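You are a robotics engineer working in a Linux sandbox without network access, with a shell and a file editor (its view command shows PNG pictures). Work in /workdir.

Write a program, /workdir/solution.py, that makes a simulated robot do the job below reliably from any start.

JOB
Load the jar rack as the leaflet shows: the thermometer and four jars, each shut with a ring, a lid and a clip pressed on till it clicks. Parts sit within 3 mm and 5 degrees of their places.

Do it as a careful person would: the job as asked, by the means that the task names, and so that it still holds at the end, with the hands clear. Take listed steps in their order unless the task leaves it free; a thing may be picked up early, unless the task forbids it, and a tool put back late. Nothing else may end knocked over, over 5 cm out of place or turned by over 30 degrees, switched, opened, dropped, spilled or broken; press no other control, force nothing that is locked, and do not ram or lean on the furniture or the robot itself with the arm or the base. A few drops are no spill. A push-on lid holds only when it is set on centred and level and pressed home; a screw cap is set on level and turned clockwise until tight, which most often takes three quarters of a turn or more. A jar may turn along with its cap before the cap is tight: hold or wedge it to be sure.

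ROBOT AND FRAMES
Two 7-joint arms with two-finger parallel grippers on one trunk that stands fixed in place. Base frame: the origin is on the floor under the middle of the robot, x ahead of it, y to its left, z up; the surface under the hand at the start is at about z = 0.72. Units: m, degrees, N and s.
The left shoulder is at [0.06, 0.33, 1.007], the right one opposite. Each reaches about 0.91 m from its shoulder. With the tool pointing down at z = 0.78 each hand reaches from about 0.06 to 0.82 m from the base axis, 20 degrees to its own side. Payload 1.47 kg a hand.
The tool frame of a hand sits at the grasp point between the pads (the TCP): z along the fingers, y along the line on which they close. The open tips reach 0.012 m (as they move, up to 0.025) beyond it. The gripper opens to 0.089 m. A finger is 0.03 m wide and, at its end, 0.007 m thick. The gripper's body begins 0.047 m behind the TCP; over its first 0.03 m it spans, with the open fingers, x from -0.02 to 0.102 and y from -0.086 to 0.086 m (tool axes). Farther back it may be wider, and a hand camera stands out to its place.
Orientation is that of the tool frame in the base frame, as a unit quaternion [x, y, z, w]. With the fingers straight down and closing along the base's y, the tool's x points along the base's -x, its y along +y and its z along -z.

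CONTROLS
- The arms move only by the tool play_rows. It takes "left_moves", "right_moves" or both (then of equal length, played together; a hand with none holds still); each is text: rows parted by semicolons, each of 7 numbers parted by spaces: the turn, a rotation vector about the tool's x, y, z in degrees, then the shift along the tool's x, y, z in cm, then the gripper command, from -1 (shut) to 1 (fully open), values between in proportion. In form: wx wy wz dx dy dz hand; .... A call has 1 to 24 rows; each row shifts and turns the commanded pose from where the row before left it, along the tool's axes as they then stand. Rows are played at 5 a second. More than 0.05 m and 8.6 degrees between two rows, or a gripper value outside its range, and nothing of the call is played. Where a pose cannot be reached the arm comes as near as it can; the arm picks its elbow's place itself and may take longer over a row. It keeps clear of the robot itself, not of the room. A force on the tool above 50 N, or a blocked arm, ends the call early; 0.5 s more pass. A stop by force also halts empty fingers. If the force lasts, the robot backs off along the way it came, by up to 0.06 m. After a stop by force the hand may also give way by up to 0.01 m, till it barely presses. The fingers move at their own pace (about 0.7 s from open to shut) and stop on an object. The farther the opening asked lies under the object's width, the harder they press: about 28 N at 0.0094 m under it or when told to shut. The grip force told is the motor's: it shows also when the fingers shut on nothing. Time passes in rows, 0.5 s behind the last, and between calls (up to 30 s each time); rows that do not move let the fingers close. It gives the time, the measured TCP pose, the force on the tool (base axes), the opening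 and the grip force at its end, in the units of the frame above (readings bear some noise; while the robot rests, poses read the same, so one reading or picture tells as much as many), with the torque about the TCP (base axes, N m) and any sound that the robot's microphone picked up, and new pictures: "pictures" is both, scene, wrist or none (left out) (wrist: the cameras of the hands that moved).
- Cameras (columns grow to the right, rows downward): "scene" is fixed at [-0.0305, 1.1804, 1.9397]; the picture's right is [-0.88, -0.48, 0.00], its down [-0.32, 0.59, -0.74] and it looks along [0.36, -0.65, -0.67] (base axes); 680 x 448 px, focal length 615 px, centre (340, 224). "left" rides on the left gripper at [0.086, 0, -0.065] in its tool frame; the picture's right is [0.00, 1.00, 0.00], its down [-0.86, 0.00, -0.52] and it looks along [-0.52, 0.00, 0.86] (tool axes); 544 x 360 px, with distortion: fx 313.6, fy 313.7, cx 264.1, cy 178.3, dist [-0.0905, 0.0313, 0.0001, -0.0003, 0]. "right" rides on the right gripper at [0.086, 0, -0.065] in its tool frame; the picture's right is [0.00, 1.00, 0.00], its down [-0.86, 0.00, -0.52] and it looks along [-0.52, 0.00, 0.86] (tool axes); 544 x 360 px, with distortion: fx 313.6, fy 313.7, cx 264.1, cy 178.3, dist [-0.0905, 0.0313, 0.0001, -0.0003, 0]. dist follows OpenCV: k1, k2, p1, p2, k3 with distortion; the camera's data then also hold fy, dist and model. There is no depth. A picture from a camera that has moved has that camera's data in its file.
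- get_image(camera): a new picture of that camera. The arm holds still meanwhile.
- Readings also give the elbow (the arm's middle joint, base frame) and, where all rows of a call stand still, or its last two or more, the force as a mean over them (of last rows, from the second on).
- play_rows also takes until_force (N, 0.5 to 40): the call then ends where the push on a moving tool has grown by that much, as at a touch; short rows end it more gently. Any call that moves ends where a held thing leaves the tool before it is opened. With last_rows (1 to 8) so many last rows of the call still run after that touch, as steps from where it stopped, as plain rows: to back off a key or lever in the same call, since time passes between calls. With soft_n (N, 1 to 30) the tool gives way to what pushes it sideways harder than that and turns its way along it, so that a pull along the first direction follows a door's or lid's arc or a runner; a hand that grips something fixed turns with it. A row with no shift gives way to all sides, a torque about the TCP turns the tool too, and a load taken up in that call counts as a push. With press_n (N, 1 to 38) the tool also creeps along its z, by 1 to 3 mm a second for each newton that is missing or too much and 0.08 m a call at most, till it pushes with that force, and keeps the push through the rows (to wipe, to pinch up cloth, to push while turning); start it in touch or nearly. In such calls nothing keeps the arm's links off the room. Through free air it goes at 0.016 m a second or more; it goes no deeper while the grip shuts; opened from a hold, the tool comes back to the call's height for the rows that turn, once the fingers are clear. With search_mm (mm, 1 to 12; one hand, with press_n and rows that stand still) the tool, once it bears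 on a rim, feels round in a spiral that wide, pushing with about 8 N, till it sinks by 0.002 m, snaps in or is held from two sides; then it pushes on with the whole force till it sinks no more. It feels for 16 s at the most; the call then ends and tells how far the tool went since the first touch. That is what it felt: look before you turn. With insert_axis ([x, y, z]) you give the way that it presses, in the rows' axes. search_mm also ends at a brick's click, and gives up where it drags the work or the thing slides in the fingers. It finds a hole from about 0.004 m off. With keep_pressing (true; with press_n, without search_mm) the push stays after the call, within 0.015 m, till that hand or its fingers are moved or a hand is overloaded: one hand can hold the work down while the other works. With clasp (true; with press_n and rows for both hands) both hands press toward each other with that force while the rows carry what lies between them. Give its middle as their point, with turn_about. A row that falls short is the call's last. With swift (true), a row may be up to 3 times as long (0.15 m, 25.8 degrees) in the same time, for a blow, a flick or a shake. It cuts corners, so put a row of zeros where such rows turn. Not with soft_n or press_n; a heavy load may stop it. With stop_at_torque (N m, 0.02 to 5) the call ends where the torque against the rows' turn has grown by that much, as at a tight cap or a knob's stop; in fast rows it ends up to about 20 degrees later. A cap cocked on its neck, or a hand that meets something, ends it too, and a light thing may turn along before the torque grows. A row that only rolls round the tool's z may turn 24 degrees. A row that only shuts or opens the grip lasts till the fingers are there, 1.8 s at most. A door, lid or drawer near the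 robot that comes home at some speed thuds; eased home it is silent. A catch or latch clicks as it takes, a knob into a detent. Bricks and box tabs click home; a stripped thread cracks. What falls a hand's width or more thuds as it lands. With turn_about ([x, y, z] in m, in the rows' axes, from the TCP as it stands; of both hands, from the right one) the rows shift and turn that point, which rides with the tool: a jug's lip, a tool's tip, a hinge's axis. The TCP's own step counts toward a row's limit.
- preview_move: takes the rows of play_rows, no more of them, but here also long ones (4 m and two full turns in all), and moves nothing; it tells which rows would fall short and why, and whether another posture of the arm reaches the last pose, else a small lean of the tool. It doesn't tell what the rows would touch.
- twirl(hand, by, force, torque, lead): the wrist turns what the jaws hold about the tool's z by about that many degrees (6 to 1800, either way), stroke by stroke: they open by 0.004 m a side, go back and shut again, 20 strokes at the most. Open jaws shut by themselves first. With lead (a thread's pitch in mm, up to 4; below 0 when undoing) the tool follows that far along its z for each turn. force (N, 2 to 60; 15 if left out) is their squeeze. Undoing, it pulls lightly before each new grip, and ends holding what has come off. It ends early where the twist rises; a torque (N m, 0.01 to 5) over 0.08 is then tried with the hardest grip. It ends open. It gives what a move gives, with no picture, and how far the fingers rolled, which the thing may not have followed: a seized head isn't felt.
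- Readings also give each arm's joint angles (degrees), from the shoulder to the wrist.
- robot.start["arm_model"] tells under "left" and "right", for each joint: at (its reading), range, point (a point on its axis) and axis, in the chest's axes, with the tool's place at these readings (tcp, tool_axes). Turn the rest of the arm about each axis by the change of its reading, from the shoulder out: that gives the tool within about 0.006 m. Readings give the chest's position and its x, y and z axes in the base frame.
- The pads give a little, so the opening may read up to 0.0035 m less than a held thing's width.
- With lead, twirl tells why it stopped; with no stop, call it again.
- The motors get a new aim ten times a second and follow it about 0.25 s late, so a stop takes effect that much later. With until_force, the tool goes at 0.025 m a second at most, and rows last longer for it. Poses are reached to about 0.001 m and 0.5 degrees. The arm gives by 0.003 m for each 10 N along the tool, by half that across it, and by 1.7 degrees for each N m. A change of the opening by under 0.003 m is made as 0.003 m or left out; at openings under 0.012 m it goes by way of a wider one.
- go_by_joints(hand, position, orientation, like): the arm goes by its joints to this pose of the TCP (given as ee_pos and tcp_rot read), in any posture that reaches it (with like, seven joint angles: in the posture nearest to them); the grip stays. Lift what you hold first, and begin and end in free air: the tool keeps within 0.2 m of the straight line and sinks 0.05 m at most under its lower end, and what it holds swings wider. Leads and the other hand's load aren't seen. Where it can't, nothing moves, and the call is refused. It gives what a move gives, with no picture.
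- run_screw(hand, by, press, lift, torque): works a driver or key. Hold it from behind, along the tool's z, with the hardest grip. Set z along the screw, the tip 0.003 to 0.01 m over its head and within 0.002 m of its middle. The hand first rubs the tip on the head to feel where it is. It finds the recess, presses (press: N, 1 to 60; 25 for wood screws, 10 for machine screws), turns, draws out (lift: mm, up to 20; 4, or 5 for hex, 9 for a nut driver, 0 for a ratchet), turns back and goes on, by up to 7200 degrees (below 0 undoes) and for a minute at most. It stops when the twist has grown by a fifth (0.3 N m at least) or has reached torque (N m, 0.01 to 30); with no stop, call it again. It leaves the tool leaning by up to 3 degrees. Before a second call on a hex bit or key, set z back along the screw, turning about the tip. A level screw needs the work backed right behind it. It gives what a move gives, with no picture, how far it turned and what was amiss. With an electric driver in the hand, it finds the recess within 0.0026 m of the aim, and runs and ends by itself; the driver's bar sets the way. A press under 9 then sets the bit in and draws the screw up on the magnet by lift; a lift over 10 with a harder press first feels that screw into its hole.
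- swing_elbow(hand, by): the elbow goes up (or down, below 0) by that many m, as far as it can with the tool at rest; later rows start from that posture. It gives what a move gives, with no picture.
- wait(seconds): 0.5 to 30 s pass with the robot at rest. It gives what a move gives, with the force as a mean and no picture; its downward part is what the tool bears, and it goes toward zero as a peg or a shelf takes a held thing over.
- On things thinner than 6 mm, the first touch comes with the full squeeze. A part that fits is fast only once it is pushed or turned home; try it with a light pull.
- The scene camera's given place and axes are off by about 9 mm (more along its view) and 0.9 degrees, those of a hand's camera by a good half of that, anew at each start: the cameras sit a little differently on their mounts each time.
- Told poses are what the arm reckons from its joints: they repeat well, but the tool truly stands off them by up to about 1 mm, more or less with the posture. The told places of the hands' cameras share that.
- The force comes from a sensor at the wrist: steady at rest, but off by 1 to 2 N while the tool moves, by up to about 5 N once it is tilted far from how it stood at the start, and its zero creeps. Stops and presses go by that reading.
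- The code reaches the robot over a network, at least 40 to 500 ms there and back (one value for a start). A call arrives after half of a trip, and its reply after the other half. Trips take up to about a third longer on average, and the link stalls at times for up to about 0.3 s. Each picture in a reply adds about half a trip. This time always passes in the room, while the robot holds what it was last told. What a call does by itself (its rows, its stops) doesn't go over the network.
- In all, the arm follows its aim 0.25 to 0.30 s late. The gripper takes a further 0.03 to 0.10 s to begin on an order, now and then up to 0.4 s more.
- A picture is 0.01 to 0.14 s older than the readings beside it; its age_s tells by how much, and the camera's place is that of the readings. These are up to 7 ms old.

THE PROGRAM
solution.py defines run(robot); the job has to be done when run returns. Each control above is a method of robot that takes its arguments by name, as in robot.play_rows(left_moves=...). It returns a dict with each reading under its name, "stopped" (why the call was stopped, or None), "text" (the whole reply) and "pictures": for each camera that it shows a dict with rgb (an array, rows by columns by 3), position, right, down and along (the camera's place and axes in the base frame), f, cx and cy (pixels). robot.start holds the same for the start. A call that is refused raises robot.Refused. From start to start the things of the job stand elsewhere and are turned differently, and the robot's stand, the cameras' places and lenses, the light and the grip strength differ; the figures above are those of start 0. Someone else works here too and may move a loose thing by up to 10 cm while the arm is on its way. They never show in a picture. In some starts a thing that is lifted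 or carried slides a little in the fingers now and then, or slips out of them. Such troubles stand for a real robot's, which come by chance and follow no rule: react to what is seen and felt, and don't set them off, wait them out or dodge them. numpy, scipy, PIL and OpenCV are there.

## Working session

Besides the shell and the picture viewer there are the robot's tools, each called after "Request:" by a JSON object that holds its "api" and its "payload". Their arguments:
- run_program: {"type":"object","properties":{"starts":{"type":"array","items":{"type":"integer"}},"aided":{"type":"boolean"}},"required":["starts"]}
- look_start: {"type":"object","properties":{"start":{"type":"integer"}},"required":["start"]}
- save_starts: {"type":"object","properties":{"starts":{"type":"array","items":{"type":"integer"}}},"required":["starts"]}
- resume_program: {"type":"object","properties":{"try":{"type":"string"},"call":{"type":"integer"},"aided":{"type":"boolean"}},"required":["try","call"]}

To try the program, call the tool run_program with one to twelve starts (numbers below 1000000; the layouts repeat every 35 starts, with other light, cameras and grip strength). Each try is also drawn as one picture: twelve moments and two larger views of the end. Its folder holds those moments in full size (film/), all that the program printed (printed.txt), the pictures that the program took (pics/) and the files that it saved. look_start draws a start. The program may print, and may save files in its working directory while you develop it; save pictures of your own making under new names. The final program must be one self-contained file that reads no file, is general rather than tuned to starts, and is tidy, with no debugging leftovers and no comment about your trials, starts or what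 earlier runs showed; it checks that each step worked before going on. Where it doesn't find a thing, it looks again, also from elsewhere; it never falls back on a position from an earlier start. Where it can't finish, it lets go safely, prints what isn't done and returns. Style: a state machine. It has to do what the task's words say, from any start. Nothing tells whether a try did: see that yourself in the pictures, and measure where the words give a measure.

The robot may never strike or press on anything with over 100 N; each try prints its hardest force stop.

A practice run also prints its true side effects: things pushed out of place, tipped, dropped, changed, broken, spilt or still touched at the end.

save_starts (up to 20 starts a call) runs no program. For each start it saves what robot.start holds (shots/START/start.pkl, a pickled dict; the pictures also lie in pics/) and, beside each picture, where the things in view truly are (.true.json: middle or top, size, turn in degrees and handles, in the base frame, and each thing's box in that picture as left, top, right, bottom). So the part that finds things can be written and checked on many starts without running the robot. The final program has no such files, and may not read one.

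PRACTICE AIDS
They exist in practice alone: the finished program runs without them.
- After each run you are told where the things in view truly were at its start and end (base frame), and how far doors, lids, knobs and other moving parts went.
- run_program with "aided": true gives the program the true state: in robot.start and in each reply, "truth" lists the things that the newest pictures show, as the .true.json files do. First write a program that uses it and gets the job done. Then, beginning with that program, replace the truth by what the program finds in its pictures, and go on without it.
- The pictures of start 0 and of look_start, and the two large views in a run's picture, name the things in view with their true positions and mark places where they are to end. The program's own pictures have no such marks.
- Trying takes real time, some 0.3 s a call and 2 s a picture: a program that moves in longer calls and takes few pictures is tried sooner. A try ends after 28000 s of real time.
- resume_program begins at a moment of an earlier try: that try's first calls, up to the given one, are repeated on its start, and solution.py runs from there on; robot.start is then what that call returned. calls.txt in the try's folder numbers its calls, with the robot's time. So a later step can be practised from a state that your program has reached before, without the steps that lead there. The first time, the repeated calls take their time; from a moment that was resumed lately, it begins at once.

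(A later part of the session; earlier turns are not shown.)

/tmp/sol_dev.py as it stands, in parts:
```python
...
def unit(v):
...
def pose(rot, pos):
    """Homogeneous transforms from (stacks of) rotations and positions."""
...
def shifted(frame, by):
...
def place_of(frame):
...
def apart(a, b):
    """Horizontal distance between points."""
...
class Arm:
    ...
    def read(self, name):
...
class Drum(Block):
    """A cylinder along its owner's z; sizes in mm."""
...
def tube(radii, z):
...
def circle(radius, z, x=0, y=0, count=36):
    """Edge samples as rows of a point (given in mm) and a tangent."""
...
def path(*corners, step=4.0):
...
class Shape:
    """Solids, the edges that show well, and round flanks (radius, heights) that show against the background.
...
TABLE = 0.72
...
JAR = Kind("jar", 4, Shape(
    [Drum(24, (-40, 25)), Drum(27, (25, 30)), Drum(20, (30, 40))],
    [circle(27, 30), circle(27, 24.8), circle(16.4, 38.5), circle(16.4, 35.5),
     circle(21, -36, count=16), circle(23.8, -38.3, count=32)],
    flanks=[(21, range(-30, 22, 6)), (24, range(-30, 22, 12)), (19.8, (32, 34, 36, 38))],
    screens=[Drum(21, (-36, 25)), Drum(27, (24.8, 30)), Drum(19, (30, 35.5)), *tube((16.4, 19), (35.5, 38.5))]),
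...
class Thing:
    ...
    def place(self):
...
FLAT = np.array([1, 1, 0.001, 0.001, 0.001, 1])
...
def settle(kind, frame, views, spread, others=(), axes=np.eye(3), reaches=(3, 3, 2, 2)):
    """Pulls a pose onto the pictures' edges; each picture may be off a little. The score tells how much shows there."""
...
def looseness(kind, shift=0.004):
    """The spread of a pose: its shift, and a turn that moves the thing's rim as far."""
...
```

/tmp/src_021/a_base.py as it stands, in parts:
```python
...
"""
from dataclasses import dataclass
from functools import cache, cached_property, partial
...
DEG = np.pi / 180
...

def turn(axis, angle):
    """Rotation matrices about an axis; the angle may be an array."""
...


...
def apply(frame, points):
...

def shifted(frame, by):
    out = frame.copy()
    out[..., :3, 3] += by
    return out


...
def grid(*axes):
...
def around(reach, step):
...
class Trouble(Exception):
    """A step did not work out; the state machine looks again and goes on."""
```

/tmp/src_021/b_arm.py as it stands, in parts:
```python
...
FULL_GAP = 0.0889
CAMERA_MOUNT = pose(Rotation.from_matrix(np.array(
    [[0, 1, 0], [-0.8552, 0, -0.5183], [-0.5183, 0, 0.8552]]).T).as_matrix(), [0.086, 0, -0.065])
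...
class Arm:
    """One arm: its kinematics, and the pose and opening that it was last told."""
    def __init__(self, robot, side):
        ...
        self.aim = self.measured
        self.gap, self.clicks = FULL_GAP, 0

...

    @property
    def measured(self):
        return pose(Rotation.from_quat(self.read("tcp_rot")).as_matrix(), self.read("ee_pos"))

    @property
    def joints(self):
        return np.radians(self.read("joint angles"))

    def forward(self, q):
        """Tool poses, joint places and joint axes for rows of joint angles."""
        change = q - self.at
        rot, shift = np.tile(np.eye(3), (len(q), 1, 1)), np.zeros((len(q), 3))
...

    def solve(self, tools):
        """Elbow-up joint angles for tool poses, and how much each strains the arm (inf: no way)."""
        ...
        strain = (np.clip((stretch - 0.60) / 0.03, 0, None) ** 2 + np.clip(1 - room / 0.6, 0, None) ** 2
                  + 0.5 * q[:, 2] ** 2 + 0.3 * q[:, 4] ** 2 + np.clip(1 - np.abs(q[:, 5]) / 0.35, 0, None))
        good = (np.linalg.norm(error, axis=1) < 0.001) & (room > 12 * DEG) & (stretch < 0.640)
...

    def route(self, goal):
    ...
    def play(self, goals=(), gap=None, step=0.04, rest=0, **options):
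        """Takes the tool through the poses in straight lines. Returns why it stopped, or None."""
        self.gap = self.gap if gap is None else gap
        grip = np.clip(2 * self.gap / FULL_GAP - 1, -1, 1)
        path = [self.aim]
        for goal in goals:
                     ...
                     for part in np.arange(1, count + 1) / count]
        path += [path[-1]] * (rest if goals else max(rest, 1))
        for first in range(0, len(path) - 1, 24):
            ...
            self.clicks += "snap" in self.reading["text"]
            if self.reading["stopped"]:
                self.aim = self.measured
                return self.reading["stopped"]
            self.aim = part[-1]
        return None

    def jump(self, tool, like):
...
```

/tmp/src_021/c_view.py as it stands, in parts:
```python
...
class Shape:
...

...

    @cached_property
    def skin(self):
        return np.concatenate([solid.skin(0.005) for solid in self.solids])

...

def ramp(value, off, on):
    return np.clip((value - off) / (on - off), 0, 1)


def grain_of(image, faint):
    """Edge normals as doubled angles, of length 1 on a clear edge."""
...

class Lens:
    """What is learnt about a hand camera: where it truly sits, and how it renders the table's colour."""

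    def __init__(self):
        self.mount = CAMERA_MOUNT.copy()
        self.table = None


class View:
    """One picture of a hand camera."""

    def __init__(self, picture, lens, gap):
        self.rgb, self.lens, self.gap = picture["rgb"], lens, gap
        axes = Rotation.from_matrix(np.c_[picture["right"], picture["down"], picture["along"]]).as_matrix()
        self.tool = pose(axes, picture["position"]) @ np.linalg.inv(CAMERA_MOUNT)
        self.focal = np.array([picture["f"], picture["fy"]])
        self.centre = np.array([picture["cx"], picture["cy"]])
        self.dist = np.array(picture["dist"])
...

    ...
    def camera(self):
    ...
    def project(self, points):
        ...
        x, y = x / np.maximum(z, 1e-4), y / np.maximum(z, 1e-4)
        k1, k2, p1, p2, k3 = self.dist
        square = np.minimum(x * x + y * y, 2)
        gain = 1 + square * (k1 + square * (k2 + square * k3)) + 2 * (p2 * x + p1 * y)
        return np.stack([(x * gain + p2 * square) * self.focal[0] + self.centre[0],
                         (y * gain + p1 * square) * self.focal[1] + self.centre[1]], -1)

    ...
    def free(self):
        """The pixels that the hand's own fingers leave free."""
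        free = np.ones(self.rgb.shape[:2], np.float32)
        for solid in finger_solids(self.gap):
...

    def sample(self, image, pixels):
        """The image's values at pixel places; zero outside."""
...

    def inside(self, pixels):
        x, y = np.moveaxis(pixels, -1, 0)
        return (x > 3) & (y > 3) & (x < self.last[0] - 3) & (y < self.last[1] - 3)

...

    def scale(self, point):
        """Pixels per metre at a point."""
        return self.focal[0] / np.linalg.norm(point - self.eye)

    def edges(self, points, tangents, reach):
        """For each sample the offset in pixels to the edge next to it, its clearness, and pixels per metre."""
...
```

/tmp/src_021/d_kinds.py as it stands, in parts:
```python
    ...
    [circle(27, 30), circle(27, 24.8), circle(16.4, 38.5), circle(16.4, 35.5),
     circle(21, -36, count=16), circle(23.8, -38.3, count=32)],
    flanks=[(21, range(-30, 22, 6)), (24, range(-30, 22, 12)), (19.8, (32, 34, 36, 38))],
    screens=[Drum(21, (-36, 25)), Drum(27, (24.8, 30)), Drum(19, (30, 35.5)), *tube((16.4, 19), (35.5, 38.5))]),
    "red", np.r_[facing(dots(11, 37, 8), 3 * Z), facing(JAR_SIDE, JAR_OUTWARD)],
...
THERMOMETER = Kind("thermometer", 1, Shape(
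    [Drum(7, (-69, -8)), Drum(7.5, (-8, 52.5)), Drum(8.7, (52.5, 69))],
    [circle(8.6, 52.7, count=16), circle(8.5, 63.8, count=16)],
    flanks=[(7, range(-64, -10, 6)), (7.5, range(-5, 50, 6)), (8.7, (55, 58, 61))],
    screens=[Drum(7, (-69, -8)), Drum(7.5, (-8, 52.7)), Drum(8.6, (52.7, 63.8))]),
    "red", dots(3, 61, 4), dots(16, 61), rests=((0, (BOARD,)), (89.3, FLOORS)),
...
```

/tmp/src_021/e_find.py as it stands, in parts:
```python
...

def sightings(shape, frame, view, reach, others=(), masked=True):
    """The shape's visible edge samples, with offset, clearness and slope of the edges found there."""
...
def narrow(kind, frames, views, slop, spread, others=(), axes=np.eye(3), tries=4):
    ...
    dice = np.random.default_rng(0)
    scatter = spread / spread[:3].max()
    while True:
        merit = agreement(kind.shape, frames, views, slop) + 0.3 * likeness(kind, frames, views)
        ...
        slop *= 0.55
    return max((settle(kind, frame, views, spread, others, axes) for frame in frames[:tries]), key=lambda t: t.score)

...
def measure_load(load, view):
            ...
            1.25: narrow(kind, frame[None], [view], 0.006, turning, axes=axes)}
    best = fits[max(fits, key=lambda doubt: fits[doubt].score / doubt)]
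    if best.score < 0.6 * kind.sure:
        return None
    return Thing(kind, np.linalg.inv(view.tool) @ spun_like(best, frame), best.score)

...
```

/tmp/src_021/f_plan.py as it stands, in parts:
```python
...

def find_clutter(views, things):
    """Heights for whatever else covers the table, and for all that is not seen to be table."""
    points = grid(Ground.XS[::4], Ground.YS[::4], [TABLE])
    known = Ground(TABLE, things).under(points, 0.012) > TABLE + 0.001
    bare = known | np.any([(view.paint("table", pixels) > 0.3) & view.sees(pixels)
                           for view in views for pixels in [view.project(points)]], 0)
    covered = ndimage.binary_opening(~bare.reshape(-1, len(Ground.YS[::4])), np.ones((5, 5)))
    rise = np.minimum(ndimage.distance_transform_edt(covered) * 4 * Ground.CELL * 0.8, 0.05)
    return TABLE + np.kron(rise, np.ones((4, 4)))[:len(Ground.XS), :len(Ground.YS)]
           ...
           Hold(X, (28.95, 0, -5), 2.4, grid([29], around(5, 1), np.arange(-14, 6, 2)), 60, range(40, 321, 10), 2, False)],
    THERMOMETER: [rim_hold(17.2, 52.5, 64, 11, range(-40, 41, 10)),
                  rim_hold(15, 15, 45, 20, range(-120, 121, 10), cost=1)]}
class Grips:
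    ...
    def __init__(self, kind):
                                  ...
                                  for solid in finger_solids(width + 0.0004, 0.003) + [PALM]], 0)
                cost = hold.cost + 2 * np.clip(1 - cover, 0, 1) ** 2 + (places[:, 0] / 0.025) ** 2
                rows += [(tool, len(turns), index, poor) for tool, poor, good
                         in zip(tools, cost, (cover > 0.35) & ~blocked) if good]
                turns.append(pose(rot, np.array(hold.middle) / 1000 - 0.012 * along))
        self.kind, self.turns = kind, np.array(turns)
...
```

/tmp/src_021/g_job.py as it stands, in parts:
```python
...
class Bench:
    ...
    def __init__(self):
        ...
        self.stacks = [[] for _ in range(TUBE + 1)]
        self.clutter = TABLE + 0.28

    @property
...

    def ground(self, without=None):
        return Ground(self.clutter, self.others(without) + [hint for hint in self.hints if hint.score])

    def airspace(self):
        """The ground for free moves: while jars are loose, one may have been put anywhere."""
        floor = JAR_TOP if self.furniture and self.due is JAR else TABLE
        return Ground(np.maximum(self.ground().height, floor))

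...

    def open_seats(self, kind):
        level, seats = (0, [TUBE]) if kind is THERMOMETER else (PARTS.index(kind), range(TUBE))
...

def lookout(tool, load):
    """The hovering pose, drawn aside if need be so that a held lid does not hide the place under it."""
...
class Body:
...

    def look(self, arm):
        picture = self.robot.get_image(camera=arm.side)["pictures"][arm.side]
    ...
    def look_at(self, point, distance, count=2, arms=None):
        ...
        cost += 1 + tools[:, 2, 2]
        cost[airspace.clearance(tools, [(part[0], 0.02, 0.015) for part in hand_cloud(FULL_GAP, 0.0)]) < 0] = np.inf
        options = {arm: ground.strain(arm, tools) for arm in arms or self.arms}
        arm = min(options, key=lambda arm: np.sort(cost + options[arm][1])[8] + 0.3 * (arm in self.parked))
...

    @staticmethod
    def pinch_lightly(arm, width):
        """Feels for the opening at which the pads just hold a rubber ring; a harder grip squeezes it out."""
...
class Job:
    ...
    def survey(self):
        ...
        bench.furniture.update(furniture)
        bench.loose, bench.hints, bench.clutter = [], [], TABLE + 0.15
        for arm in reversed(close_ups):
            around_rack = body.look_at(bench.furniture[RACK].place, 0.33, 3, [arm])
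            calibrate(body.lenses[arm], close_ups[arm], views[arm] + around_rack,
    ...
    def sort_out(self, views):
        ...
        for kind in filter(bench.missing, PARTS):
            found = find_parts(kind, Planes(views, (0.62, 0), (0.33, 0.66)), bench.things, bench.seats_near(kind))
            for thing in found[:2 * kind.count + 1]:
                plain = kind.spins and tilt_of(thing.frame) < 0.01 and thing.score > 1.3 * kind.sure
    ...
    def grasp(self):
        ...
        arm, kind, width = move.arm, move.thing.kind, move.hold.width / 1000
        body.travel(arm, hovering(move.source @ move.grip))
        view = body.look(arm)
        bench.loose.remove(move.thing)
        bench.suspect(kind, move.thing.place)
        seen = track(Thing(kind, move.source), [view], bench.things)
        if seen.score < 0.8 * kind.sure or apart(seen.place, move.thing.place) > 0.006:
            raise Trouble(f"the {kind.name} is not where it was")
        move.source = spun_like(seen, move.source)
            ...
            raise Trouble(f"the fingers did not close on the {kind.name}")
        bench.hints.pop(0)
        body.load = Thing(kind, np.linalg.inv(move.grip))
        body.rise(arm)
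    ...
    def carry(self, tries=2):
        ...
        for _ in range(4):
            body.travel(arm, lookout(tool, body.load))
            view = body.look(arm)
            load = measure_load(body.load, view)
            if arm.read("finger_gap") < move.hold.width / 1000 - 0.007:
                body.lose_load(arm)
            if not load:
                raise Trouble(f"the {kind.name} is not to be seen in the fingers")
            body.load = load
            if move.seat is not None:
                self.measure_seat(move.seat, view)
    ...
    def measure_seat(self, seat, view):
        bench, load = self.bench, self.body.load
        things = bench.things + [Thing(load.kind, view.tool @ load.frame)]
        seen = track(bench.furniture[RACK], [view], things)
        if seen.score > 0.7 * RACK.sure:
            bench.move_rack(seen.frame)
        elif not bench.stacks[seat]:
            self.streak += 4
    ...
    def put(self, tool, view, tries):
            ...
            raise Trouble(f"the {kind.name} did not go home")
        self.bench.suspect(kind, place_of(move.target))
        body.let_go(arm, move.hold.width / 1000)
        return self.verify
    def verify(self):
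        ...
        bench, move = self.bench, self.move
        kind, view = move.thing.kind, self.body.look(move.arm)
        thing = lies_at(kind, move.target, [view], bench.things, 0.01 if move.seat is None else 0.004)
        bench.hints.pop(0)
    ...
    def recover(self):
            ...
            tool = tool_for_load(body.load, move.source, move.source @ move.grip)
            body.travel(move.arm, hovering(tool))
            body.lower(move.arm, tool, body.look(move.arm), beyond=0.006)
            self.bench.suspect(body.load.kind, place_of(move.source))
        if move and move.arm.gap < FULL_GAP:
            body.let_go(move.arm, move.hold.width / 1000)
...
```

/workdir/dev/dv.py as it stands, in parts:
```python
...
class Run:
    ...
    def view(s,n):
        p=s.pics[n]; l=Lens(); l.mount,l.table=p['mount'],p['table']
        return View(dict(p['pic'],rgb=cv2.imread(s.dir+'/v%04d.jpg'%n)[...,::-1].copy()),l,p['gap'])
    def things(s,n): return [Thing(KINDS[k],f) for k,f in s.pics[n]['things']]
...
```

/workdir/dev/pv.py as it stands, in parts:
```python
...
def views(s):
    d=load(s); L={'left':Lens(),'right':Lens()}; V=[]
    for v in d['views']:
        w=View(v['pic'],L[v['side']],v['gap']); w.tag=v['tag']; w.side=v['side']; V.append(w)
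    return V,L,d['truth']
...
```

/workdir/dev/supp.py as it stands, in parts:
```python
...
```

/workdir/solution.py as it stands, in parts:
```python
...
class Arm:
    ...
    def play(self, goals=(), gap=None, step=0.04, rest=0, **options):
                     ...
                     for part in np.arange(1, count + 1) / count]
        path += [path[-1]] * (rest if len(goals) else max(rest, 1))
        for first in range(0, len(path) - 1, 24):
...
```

View /workdir/out/a.png

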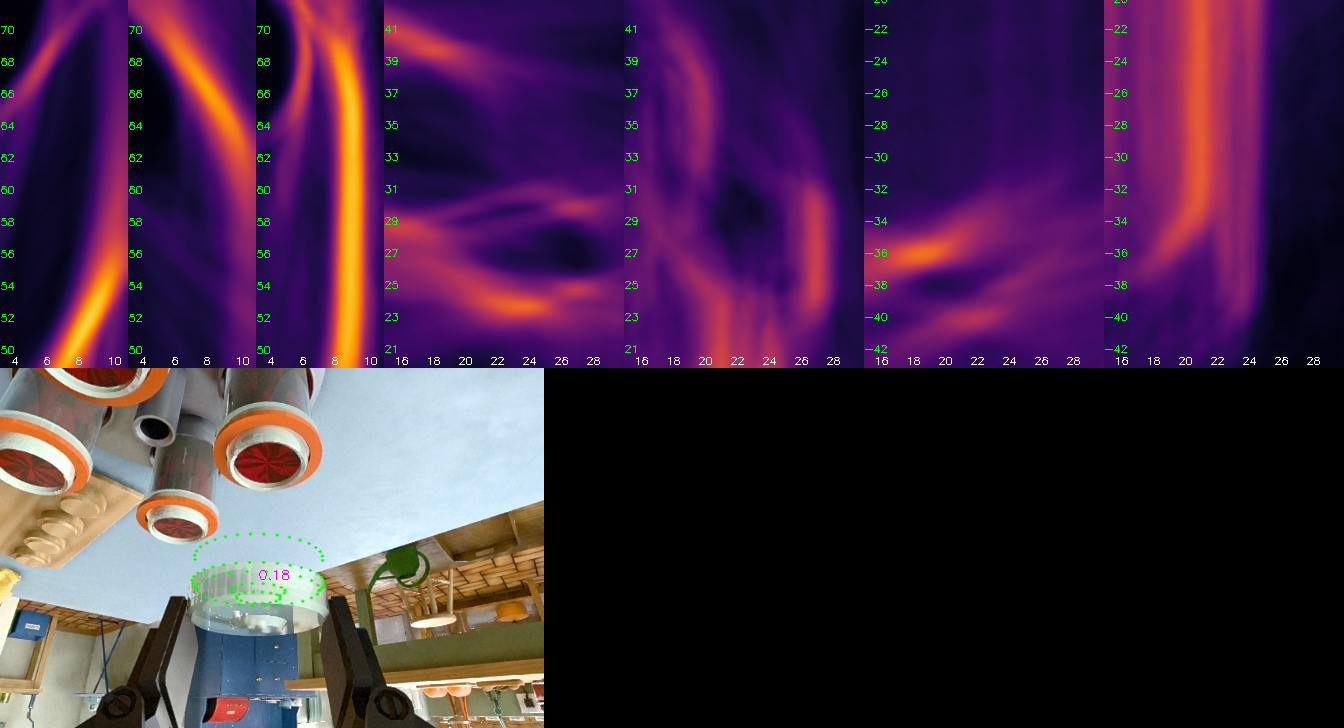

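```bash
cd /workdir && cat > /tmp/jt.py <<'E'
from items import *
it=true_items(JAR,lambda tr,v,t:np.linalg.norm(v.eye-t.place)<.3,pat='021')
side=[x for x in it if abs(unit(x[2].eye-x[3].place)@x[3].frame[:3,2])<.5][:45]; top=[x for x in it if unit(x[2].eye-x[3].place)@x[3].frame[:3,2]>.7][::4][:45]
print(len(side),len(top))
old=JAR.shape
def mk(extra,neck,flanks,bottom):
    return Shape(old.solids,[circle(27,30),circle(27,24.8),circle(16.4,38.5),circle(16.4,35.5)]+bottom+extra,
      flanks=[(21, range(-30, 22, 6)), (24, range(-30, 22, 12)), (19.7, (32, 34, 36, 38))]+flanks,
      screens=[Drum(21, (-36, 24.8)), Drum(27, (24.8, 30)), Drum(19, (30, 35.5)), *tube((16.4, 19), (35.5, 38.5))]+neck)
B0=[circle(21,-36,count=16),circle(23.8,-38.3,count=32)]; B1=[circle(18.5,-36,count=24),circle(22,-40,count=24)]
N=tube((17.6,19.2),(35,40.2)); F=[(27,(25.8,27.4,29))]
V={'old':old,'neck':mk([],N,[],B0),'neck+F+B':mk([],N,F,B1),'+top':mk([circle(18.3,39.9,count=24)],N,F,B1),'+top+junc':mk([circle(18.3,39.9,count=24),circle(23.9,23.9,count=24)],N,F,B1)}
for name,sh in V.items():
    JAR.shape=sh; row=[]
    for grp in side,top:
        S=[];D=[];E=[]
        for R,n,v,t,tr in grp:
            oth=[o for o in R.things(n) if apart(o.place,t.place)>.02]
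            f=pose(t.frame[:3,:3],(*tr['centre'][:2],t.place[2]))
            a=settle(JAR,f,[v],FLAT*looseness(JAR),oth); S.append(a.score)
            u=unit(np.cross(v.eye-t.place,t.frame[:3,2])*(1,1,0))
            D.append(a.score/max(settle(JAR,shifted(a.frame,s*.003*u),[v],FLAT*1e-5,oth).score+.01 for s in (1,-1)))
            E.append(1000*apart(a.place,tr['centre']))
        row.append('score %.2f min %.2f ratio %.2f min %.2f err %.2f'%(np.mean(S),np.min(S),np.mean(D),np.min(D),np.mean(E)))
    print(name.ljust(10),' | '.join(row))
E
dev/r < /tmp/jt.py
```

```text
25 32
old        score 0.32 min 0.21 ratio 1.48 min 1.03 err 0.81 | score 0.63 min 0.48 ratio 2.60 min 2.05 err 0.63
neck       score 0.35 min 0.24 ratio 1.55 min 0.97 err 0.70 | score 0.63 min 0.48 ratio 2.59 min 2.04 err 0.64
neck+F+B   score 0.40 min 0.23 ratio 1.61 min 1.08 err 0.65 | score 0.64 min 0.51 ratio 2.60 min 1.98 err 0.63
+top       score 0.41 min 0.25 ratio 1.55 min 1.04 err 0.65 | score 0.63 min 0.46 ratio 2.44 min 2.00 err 0.63
+top+junc  score 0.41 min 0.25 ratio 1.51 min 1.04 err 0.66 | score 0.63 min 0.46 ratio 2.44 min 2.00 err 0.63
```

```bash
cd /workdir && cat dev/ed.py && python - <<'E'
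import sys; sys.path.insert(0,'dev')
from ed import sub
p='src/d_kinds.py'
sub(p,'''     circle(21, -36, count=16), circle(23.8, -38.3, count=32)],
    flanks=[(21, range(-30, 22, 6)), (24, range(-30, 22, 12)), (19.8, (32, 34, 36, 38))],
    screens=[Drum(21, (-36, 25)), Drum(27, (24.8, 30)), Drum(19, (30, 35.5)), *tube((16.4, 19), (35.5, 38.5))]),''',
'''     circle(18.5, -36, count=24), circle(22, -40, count=24)],
    flanks=[(21, range(-30, 22, 6)), (24, range(-30, 22, 12)), (27, (25.8, 27.4, 29)), (19.7, (32, 34, 36, 38))],
    screens=[Drum(21, (-36, 24.8)), Drum(27, (24.8, 30)), Drum(19, (30, 35.5)),
             *tube((16.4, 19), (35.5, 38.5)), *tube((17.6, 19.2), (35, 40.2))]),''')
sub(p,'''    [Drum(7, (-69, -8)), Drum(7.5, (-8, 52.5)), Drum(8.7, (52.5, 69))],
    [circle(8.6, 52.7, count=16), circle(8.5, 63.8, count=16)],
    flanks=[(7, range(-64, -10, 6)), (7.5, range(-5, 50, 6)), (8.7, (55, 58, 61))],
    screens=[Drum(7, (-69, -8)), Drum(7.5, (-8, 52.7)), Drum(8.6, (52.7, 63.8))]),''',
'''    [Drum(7, (-69, -8)), Drum(7.5, (-8, 53)), Drum(8.9, (53, 65)), Drum(6.1, (65, 69))],
    [circle(8.85, 53, count=16), circle(8.85, 64.7, count=12), circle(6.1, 69, count=16)],
    flanks=[(7, range(-64, -10, 6)), (7.5, range(-5, 50, 6)), (8.9, (55, 58, 61, 64))]),''')
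sub('src/f_plan.py','rim_hold(17.2, 52.5, 64, 11,','rim_hold(17.8, 53, 65, 11,')
p='src/e_find.py'
sub(p,'''    scatter = spread / spread[:3].max()
    while True:''','''    scatter, given = spread / spread[:3].max(), frames[:len(frames) == 1]
    while True:''')
sub(p,'''    return max((settle(kind, frame, views, spread, others, axes) for frame in frames[:tries]), key=lambda t: t.score)''',
'''    fits = [settle(kind, frame, views, spread, others, axes) for frame in (*given, *frames[:tries])]
    return max(fits, key=lambda thing: thing.score)''')
E
cat > /tmp/ft.py <<'E'
from items import *
rng=np.random.default_rng(1)
for kind in (JAR,RING,LID,CLIP,THERMOMETER,RACK):
    T=[];F=[]
    items=[]
    for name in all_runs('021'):
        R=Run(name); log=open(R.dir+'/log.txt').read()
        for blk in re.split(r'\n(?=[A-Z_]+ #)',log):
            if blk.startswith('CARRY' if kind is RACK else ('GRASP','VERIFY')):
                m=re.search(r'#(\d+) look',blk)
                if m:
                    n=int(m.group(1)); fs=[t for t in R.fitted(n) if t.kind is kind]
                    if fs: items.append((R,n,fs[0]))
    for R,n,t in items[::1+len(items)//30]:
        v=R.view(n); oth=[o for o in R.things(n) if np.linalg.norm(o.place-t.place)>.004 or o.kind is not kind]
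        if R.load(n): oth.append(Thing(R.load(n).kind,v.tool@R.load(n).frame))
        T.append(track(t,[v],oth).score)
        for k in range(2):
            a=rng.uniform(0,6.3); d=rng.uniform(.015,.06); f=shifted(t.frame,d*np.array([np.cos(a),np.sin(a),0]))
            s=track(Thing(kind,f),[v],oth); F.append(s.score*(apart(s.place,place_of(f))<.006))
    print(kind.name,len(T),'true',np.round(100*np.sort(T)[:7]).astype(int),'med %.2f'%np.median(T),'false',np.round(100*np.sort(F)[::-1][:7]).astype(int),flush=True)
E
dev/r < /tmp/ft.py
```

```text
def sub(p,a,b):
    p='/workdir/'+p; s=open(p).read(); assert s.count(a)==1,(s.count(a),a); open(p,'w').write(s.replace(a,b))
jar 22 true [ 4 33 36 48 53 54 58] med 0.65 false [12  6  5  4  4  4  4]
ring 21 true [54 56 59 61 61 62 62] med 0.68 false [6 5 5 4 4 3 3]
lid 20 true [34 46 47 49 50 53 53] med 0.55 false [5 3 2 2 2 2 2]
clip 25 true [12 15 45 48 54 58 58] med 0.60 false [18 14 13 11 10  6  6]
thermometer 6 true [55 56 58 59 59 61] med 0.58 false [9 2 0 0 0 0 0]
rack 29 true [17 21 28 29 31 33 33] med 0.39 false [9 8 8 8 7 6 6]
```

```bash
cd /workdir && python - <<'E'
import sys; sys.path.insert(0,'dev')
from ed import sub
p='src/a_base.py'
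sub(p,'from dataclasses import dataclass','from contextlib import suppress\nfrom dataclasses import dataclass')
sub(p,'''def shifted(frame, by):
    out = frame.copy()
    out[..., :3, 3] += by
    return out
''','''def shifted(frame, by):
    return pose(frame[..., :3, :3], place_of(frame) + by)
''')
p='src/b_arm.py'
sub(p,'self.gap, self.clicks = FULL_GAP, 0','self.gap, self.clicks, self.trail = FULL_GAP, 0, []')
sub(p,'''    def forward(self, q):''','''    @property
    def wound_up(self):
        """Whether rows have let the joints drift round against each other."""
        return abs(self.joints[2]) > 80 * DEG or np.abs(self.joints[:, None] - self.limits).min() < 8 * DEG

    def raised(self, swing, lean, roll=0.0):
        """The tool's pose and the joints with the hand high and pointing down, the upper arm at a small lean."""
        q = np.array([swing, lean, 0, 97 * DEG - lean, 0, 83 * DEG, roll])
        return self.forward(q[None])[0][0], q

    def forward(self, q):''')
sub(p,'np.clip(1 - np.abs(q[:, 5]) / 0.35, 0, None))','ramp(q[:, 5], 0.4, 0))')
sub(p,'''        path += [path[-1]] * (rest if goals else max(rest, 1))''','''        path += [path[-1]] * (rest if len(goals) else max(rest, 1))''')
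sub(p,'''            if self.reading["stopped"]:
                self.aim = self.measured
                return self.reading["stopped"]
''','''            stopped = self.reading["stopped"] or ("out of reach" in self.reading["text"] and "out of reach")
            if stopped:
                self.aim = self.measured
                reached = first + np.argmin(np.linalg.norm((part - self.aim)[:, :3] * (0.2, 0.2, 0.2, 1), axis=(1, 2)))
                self.trail = path[:max(reached, 1)][::-1][:2]
                return stopped
''')
sub(p,'''Returns why it stopped, or None."""''','''Returns why it stopped, or None.

        After a stop, the trail holds the last poses on the way, latest first.
        """''')
sub('src/c_view.py','''def ramp(value, off, on):
    return np.clip((value - off) / (on - off), 0, 1)


''','')
sub('src/a_base.py','''def turn(axis, angle):''','''def ramp(value, off, on):
    return np.clip((value - off) / (on - off), 0, 1)


def turn(axis, angle):''')

p='src/c_view.py'
s=open(p).read()
a=s.index('class Lens:'); b=s.index('    @property\n    def camera(self):')
s=s[:a]+'''class Lens:
    """A hand camera, with what is learnt about it: where it truly sits, and how it renders the table's colour."""

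    def __init__(self, picture):
        self.focal = np.array([picture["f"], picture["fy"]])
        self.centre = np.array([picture["cx"], picture["cy"]])
        self.dist, self.size = picture["dist"], picture["rgb"].shape[:2]
        self.mount, self.table = CAMERA_MOUNT, None


class Outlook:
    """What a hand camera has in sight at a pose of the tool and an opening of the fingers."""

    def __init__(self, lens, tool, gap):
        self.lens, self.tool, self.gap = lens, tool, gap

'''+s[b:]
s=s.replace('k1, k2, p1, p2, k3 = self.dist','k1, k2, p1, p2, k3 = self.lens.dist')
s=s.replace('''        return np.stack([(x * gain + p2 * square) * self.focal[0] + self.centre[0],
                         (y * gain + p1 * square) * self.focal[1] + self.centre[1]], -1)''','''        return np.stack([x * gain + p2 * square, y * gain + p1 * square], -1) * self.lens.focal + self.lens.centre''')
s=s.replace('np.ones(self.rgb.shape[:2], np.float32)','np.ones(self.lens.size, np.float32)')
s=s.replace('''    def sample(self, image, pixels):''','''    @staticmethod
    def sample(image, pixels):''')
s=s.replace('(x < self.last[0] - 3) & (y < self.last[1] - 3)','(x < self.lens.size[1] - 4) & (y < self.lens.size[0] - 4)')
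old='''    def scale(self, point):
        """Pixels per metre at a point."""
        return self.focal[0] / np.linalg.norm(point - self.eye)

'''
assert old in s; s=s.replace(old,'')
s=s.replace('''    @cached_property
    def grain(self):''',old.replace('self.focal','self.lens.focal')+'''
class View(Outlook):
    """One picture of a hand camera."""

    def __init__(self, picture, lens, gap):
        axes = Rotation.from_matrix(np.c_[picture["right"], picture["down"], picture["along"]]).as_matrix()
        super().__init__(lens, pose(axes, picture["position"]) @ np.linalg.inv(CAMERA_MOUNT), gap)
        rgb = picture["rgb"].astype(np.float32)
        noise = np.median(np.abs(cv2.Laplacian(rgb[..., 1], -1)))
        self.smooth = cv2.GaussianBlur(rgb, (0, 0), np.clip(0.5 + 0.03 * noise, 0.6, 0.9))
        self.light = cv2.GaussianBlur(self.smooth.mean(-1), (0, 0), 2) + 0.3 * np.median(self.smooth)

    @cached_property
    def grain(self):''')
open(p,'w').write(s)

p='src/e_find.py'
sub(p,'''def sightings(shape, frame, view, reach, others=(), masked=True):''','''def exposure(thing, outlook, others):
    """How many of a thing's edge samples would show."""
    points, _, shown = in_sight(thing.kind.shape, thing.frame, outlook)
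    return np.sum(shown & uncovered(points, outlook, others))


def sightings(shape, frame, view, reach, others=(), masked=True):''')
sub(p,'''    best = fits[max(fits, key=lambda doubt: fits[doubt].score / doubt)]
    if best.score < 0.6 * kind.sure:
        return None
    return Thing(kind, np.linalg.inv(view.tool) @ spun_like(best, frame), best.score)''','''    best = fits[max(fits, key=lambda doubt: fits[doubt].score / doubt)]
    if best.score < 0.8 * kind.sure:
        return Thing(kind, load.frame, best.score)
    return Thing(kind, np.linalg.inv(view.tool) @ spun_like(best, frame), best.score)''')

p='src/f_plan.py'
sub(p,'''def find_clutter(views, things):
    """Heights for whatever else covers the table, and for all that is not seen to be table."""
    points = grid(Ground.XS[::4], Ground.YS[::4], [TABLE])
    known = Ground(TABLE, things).under(points, 0.012) > TABLE + 0.001
    bare = known | np.any([(view.paint("table", pixels) > 0.3) & view.sees(pixels)
                           for view in views for pixels in [view.project(points)]], 0)
    covered = ndimage.binary_opening(~bare.reshape(-1, len(Ground.YS[::4])), np.ones((5, 5)))
''','''TABLE_SPOTS = grid(Ground.XS[::4], Ground.YS[::4], [TABLE]).reshape(len(Ground.XS[::4]), -1, 3)


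def bare_table(views):
    return np.any([(view.paint("table", pixels) > 0.3) & view.sees(pixels)
                   for view in views for pixels in [view.project(TABLE_SPOTS)]], 0)


def table_ends(views):
    """The least and the greatest y at which the table is seen; walls and cupboards may stand beyond."""
    depth = ndimage.binary_opening(bare_table(views), np.ones((5, 5))).sum(0) * 4 * Ground.CELL
    return Ground.YS[::4][depth > 0.06][[0, -1]]


def find_clutter(views, things):
    """Heights for whatever else covers the table, and for all that is not seen to be table."""
    known = Ground(TABLE, things).under(TABLE_SPOTS, 0.012) > TABLE + 0.001
    covered = ndimage.binary_opening(~(known | bare_table(views)), np.ones((5, 5)))
''')
sub(p,'''                cost = hold.cost + 2 * np.clip(1 - cover, 0, 1) ** 2 + (places[:, 0] / 0.025) ** 2
''','''                cost = hold.cost + 2 * np.clip(1 - cover, 0, 1) ** 2 + (places[:, 0] / 0.025) ** 2
                if kind in (RING, LID):
                    cost += ramp(unit(place_of(tools @ CAMERA_MOUNT))[:, 2], np.cos(55 * DEG), np.cos(75 * DEG))
''')

p='src/g_job.py'
sub(p,'''        self.clutter = TABLE + 0.28
''','''        self.clutter, self.ends = TABLE + 0.28, np.array([-0.6, 0.6])
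''')
sub(p,'''    def ground(self, without=None):
        return Ground(self.clutter, self.others(without) + [hint for hint in self.hints if hint.score])
''','''    def ground(self, without=None):
        """The height map, with walls beyond the table's ends."""
        walls = 2.0 * ((Ground.YS < self.ends[0]) | (Ground.YS > self.ends[1]))
        return Ground(self.clutter + walls, self.others(without) + [hint for hint in self.hints if hint.score])
''')
sub(p,'''        """The ground for free moves: while jars are loose, one may have been put anywhere."""
        floor = JAR_TOP if self.furniture and self.due is JAR else TABLE
        return Ground(np.maximum(self.ground().height, floor))''','''        """The ground for free moves: while jars are loose, one may have been put anywhere."""
        floor = JAR_TOP if self.furniture and self.due is JAR else TABLE
        return Ground(np.clip(self.ground().height, floor, TABLE + 0.28))''')
s=open(p).read()
a=s.index('def lookout('); b=s.index('    def look(self, arm):')
s=s[:a]+'''def eased(need):
    """The least amounts along a way that meet each need and change gently."""
    steps = np.arange(len(need))
    return np.maximum(need - 0.02 * np.abs(steps - steps[:, None]), 0).max(1)[:, None]


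class Body:
    """Both arms with their cameras. One works while the other is parked; the load is posed in the tool's frame."""

    def __init__(self, robot, bench):
        self.robot, self.bench = robot, bench
        self.arms = [Arm(robot, side) for side in ("left", "right")]
        self.lenses = {arm: Lens(robot.start["pictures"][arm.side]) for arm in self.arms}
        self.parked = set()
        self.load = None

    def play(self, arm, *goals, **options):
        """As Arm.play, but a stop is trouble, unless it is the touch that was asked for."""
        stopped = arm.play(goals, **options)
        if stopped and "left the tool" in stopped and self.load:
            self.lose_load(arm)
        if stopped and "until_force" not in options:
            arm.play(arm.trail, step=0.02)
            raise Trouble(f"a move was {stopped}")
        return bool(stopped)

    def lose_load(self, arm):
        kind, self.load = self.load.kind, None
        self.bench.suspect(kind, place_of(arm.measured))
        raise Trouble(f"the {kind.name} slipped out of the fingers")

    def carried(self, tool):
        return [Thing(self.load.kind, tool @ self.load.frame)] if self.load else []

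    def bulk(self, arm):
        """Points all over the hand and its load, with the room that they need in free moves."""
        points = [part[0] for part in hand_cloud(arm.gap, 0.0)]
        points += [apply(load.frame, load.kind.shape.skin) for load in self.carried(np.eye(4))]
        return np.concatenate(points), 0.02, 0.018

    def park(self, arm):
        if arm not in self.parked:
            self.reach(arm, arm.raised(-18 * DEG, 10 * DEG)[0])
            self.parked.add(arm)

    def travel(self, arm, goal):
        for other in self.arms:
            if other is not arm:
                self.park(other)
        self.parked.discard(arm)
        self.reach(arm, goal)

    def reach(self, arm, goal):
        """Takes the tool to a pose, in a good posture of the arm if the hand is free to seek one."""
        if self.load or not arm.wound_up:
            self.sweep(arm, goal)
        if arm.wound_up and not self.load:
            self.unwind(arm)
            self.sweep(arm, goal)

    def unwind(self, arm):
        """With the upper arm about upright, the joints can turn back while the hand hardly moves."""
        q = arm.solve(arm.aim[None])[0][0]
        swing, roll = np.clip(q[0], -10 * DEG, 60 * DEG), np.clip(q[6], -2, 2)
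        with suppress(Trouble):
            self.sweep(arm, arm.raised(swing, 2 * DEG, roll)[0])
        arm.jump(*arm.raised(swing, 10 * DEG, roll))

    def sweep(self, arm, goal):
        """Takes the tool to a pose, high enough over everything on the way and within the table's ends."""
        way, bulk = arm.route(goal), self.bulk(arm)
        for side, end in zip((-1, 1), self.bench.ends):
            out = np.max(side * apply(way, bulk[0])[..., 1], 1)
            way = shifted(way, -side * eased(out - max(side * end, out[0], out[-1])) * Y)
        lift = eased(-self.bench.airspace().clearance(way, [bulk])) * (len(way) > 2)
        self.play(arm, *shifted(way, lift * Z)[int(lift[0, 0] < 0.002):], goal, step=0.048, rest=1)
        droop = arm.forward(arm.solve(goal[None])[0])[1][0, 3, 2] - arm.read("elbow")[2]
        if droop > 0.03:
            arm.reading = self.robot.swing_elbow(hand=arm.side, by=float(droop))

    def regard(self, arm, tool, thing=None):
        """A picture from over a pose; from a little aside, if the load or something else would hide the thing."""
        offsets = grid(around(0.06, 0.03), around(0.06, 0.03), [0])
        tools, cost = shifted(hovering(tool), offsets), np.linalg.norm(offsets, axis=1)
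        if thing:
            ground, others = self.bench.ground(), self.bench.others(thing)
            shown = np.array([exposure(thing, Outlook(self.lenses[arm], place, arm.gap), others + self.carried(place))
                              for place in tools])
            fits = np.isfinite(ground.strain(arm, tools)[1]) & (ground.clearance(tools, [self.bulk(arm)]) > 0)
            cost = np.where(fits | (cost == 0), 2.5 * cost - np.minimum(shown / (shown.max() + 1), 0.75), np.inf)
        self.travel(arm, tools[np.argmin(cost)])
        return self.look(arm)

'''+s[b:]
open(p,'w').write(s)
sub(p,'''        cost[airspace.clearance(tools, [(part[0], 0.02, 0.015) for part in hand_cloud(FULL_GAP, 0.0)]) < 0] = np.inf
''','''        cloud = [(part[0], 0.02, 0.015) for part in hand_cloud(FULL_GAP, 0.0)]
        cost[np.minimum(ground.clearance(tools, cloud), airspace.clearance(tools, cloud)) < 0] = np.inf
''')
sub(p,'''        bench.loose, bench.hints, bench.clutter = [], [], TABLE + 0.15
''','''        bench.loose, bench.hints, bench.clutter = [], [], TABLE + 0.15
        bench.ends = table_ends(high) + (-0.02, 0.02)
''')
sub(p,'''            found = find_parts(kind, Planes(views, (0.62, 0), (0.33, 0.66)), bench.things, bench.seats_near(kind))
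''','''            planes = Planes(views, (0.62, bench.ends.mean()), (0.33, np.ptp(bench.ends) / 2 - 0.06))
            found = find_parts(kind, planes, bench.things, bench.seats_near(kind))
''')
sub(p,'''        body.travel(arm, hovering(move.source @ move.grip))
        view = body.look(arm)
        bench.loose.remove(move.thing)''','''        view = body.regard(arm, move.source @ move.grip, move.thing)
        bench.loose.remove(move.thing)''')
sub(p,'if seen.score < 0.8 * kind.sure or apart(seen.place, move.thing.place) > 0.006:\n','if seen.score < 0.7 * kind.sure or apart(seen.place, move.thing.place) > 0.006:\n            self.failures.append(move.source @ move.grip)\n')
sub(p,'''        bench.hints.pop(0)
        body.load = Thing(kind, np.linalg.inv(move.grip))''','''        body.load = Thing(kind, np.linalg.inv(move.grip))''')
sub(p,'''            body.travel(arm, lookout(tool, body.load))
            view = body.look(arm)
            load = measure_load(body.load, view)
            if arm.read("finger_gap") < move.hold.width / 1000 - 0.007:
                body.lose_load(arm)
            if not load:
                raise Trouble(f"the {kind.name} is not to be seen in the fingers")
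            body.load = load
''','''            view = body.regard(arm, tool, self.bench.bearer(move.seat))
            load = body.load = measure_load(body.load, view)
            if arm.read("finger_gap") < move.hold.width / 1000 - 0.007 or kind is RING and load.score < 0.5 * kind.sure:
                body.lose_load(arm)
''')
sub(p,'''    def open_seats(self, kind):''','''    def bearer(self, seat):
        """What the next part on a seat comes to lie on; None for no seat."""
        return None if seat is None else [self.furniture[RACK], *self.stacks[seat]][-1]

    def open_seats(self, kind):''')
sub(p,'''        things = bench.things + [Thing(load.kind, view.tool @ load.frame)]
''','''        things = bench.things + self.body.carried(view.tool)
''')
sub(p,'''        if seen.score > 0.7 * RACK.sure:
            bench.move_rack(seen.frame)
        elif not bench.stacks[seat]:''','''        if seen.score > (0.8 if bench.stacks[seat] else 0.45) * RACK.sure:
            bench.move_rack(seen.frame)
        elif not bench.stacks[seat]:''')
sub(p,'''        self.bench.suspect(kind, place_of(move.target))
        body.let_go''','''        self.bench.hints.pop(0)
        self.bench.suspect(kind, place_of(move.target))
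        body.let_go''')
sub(p,'''        kind, view = move.thing.kind, self.body.look(move.arm)
''','''        kind, release = move.thing.kind, shifted(move.arm.aim, place_of(move.arm.aim - hovering(move.arm.aim)))
        view = self.body.regard(move.arm, release, Thing(kind, move.target))
''')
sub(p,'''            body.travel(move.arm, hovering(tool))
            body.lower(move.arm, tool, body.look(move.arm), beyond=0.006)
            self.bench.suspect(body.load.kind, place_of(move.source))
''','''            body.lower(move.arm, tool, body.regard(move.arm, tool), beyond=0.006)
''')
# dev helpers
sub('dev/dv.py',"p=s.pics[n]; l=Lens(); l.mount,l.table=p['mount'],p['table']\n        return View(dict(p['pic'],rgb=cv2.imread(s.dir+'/v%04d.jpg'%n)[...,::-1].copy()),l,p['gap'])",
"p=s.pics[n]; pic=dict(p['pic'],rgb=cv2.imread(s.dir+'/v%04d.jpg'%n)[...,::-1].copy()); l=Lens(pic); l.mount,l.table=p['mount'],p['table']\n        v=View(pic,l,p['gap']); v.rgb=pic['rgb']; return v")
sub('dev/pv.py',"L={'left':Lens(),'right':Lens()}; V=[]","L={v['side']:Lens(v['pic']) for v in d['views']}; V=[]")
sub('dev/pv.py',"w.tag=v['tag'];","w.rgb=v['pic']['rgb']; w.tag=v['tag'];")
E
cat dev/t10.py; cat dev/par.sh; cat dev/mk.py; grep -n 'shifted(' src/*.py | wc -l
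```

```text
from pv import *
KN={k.name:k for k in FURNITURE+PARTS}
SEAT={JAR:.049,RING:.0805,LID:.089,CLIP:.090,THERMOMETER:.078}
for s in map(int,sys.argv[2:]):
    th,cl=pickle.load(open(f'/tmp/scene_{s}.pkl','rb')); things=[Thing(KN[n],f) for n,f in th]; rack=things[0]
    rb=Stub(s%35); arms=[Arm(rb,x) for x in('left','right')]; out=[]; t0=time.time(); done=[]
    R=max(rack.frame[:3,:3]@headings(90),key=lambda r:r[1,0])
    for k in PARTS:
        seats={i:pose(R,apply(rack.frame,np.r_[c/1000,SEAT[k]][None])[0]) for i,c in enumerate(CUPS if k.count==4 else CUPS[:1]*0)}; out.append(k.name[:4])
        if k.name[0] not in sys.argv[1]:
            for t,f in zip([t for t in things if t.kind is k],seats.values()): t.frame=f
            out.pop(); continue
        for n in range(14):
            loose=[t for t in things if t.kind is k and t not in done]
            if not loose: break
            m=plan_move(loose,seats,arms,lambda x:Ground(cl,[t for t in things if t is not x]),())
            if m is None: out.append('NOWAY%s'%[(t.place*1000).round().tolist() for t in loose]); break
            tl=lambda f:round(np.arccos(np.clip(-(f@m.grip)[2,2],-1,1))/DEG*np.sign((f@m.grip)[2,0]+1e-6))
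            out.append('%s%d:%d>%d%s(%.1f)'%(m.arm.side[0],HOLDS[k].index(m.hold),tl(m.source),tl(m.target),'' if m.seat is not None else 'st%d'%round(tilt_of(m.target)/DEG),m.cost))
            m.thing.frame=m.target
            if m.seat is not None: done.append(m.thing); del seats[m.seat]
    print(s,'%.0fs'%(time.time()-t0),' '.join(out),flush=True)
#!/bin/bash
# par.sh script args : runs on both halves of the data sets
python "$@" 35 36 42 47 55 60 59 65 > /tmp/a1.txt 2>&1 & sleep 1.5; python "$@" 43 46 52 53 57 66 39 > /tmp/a2.txt 2>&1; wait; cat /tmp/a1.txt /tmp/a2.txt
# mk.py [final] : builds solution.py
import sys,glob,re
src=''.join(open(p).read() for p in sorted(glob.glob('/workdir/src/[a-z]_*.py')))
if sys.argv[1:2]!=['final']:
    job=src[src.index('class Job'):]
    states=sorted(set(re.findall(r'(?:return|else|=|partial\() ?self\.(\w+)(?=[ ,\n])',job))&set(re.findall(r'def (\w+)',job)))
    src+='\n_STATES = %r\n'%states+open('/workdir/dev/wrap.py').read()
    for extra in sys.argv[1:]: src+=open('/workdir/dev/'+extra).read()
    print(states)
open('/workdir/solution.py','w').write(src); compile(src,'s','exec')
19
```

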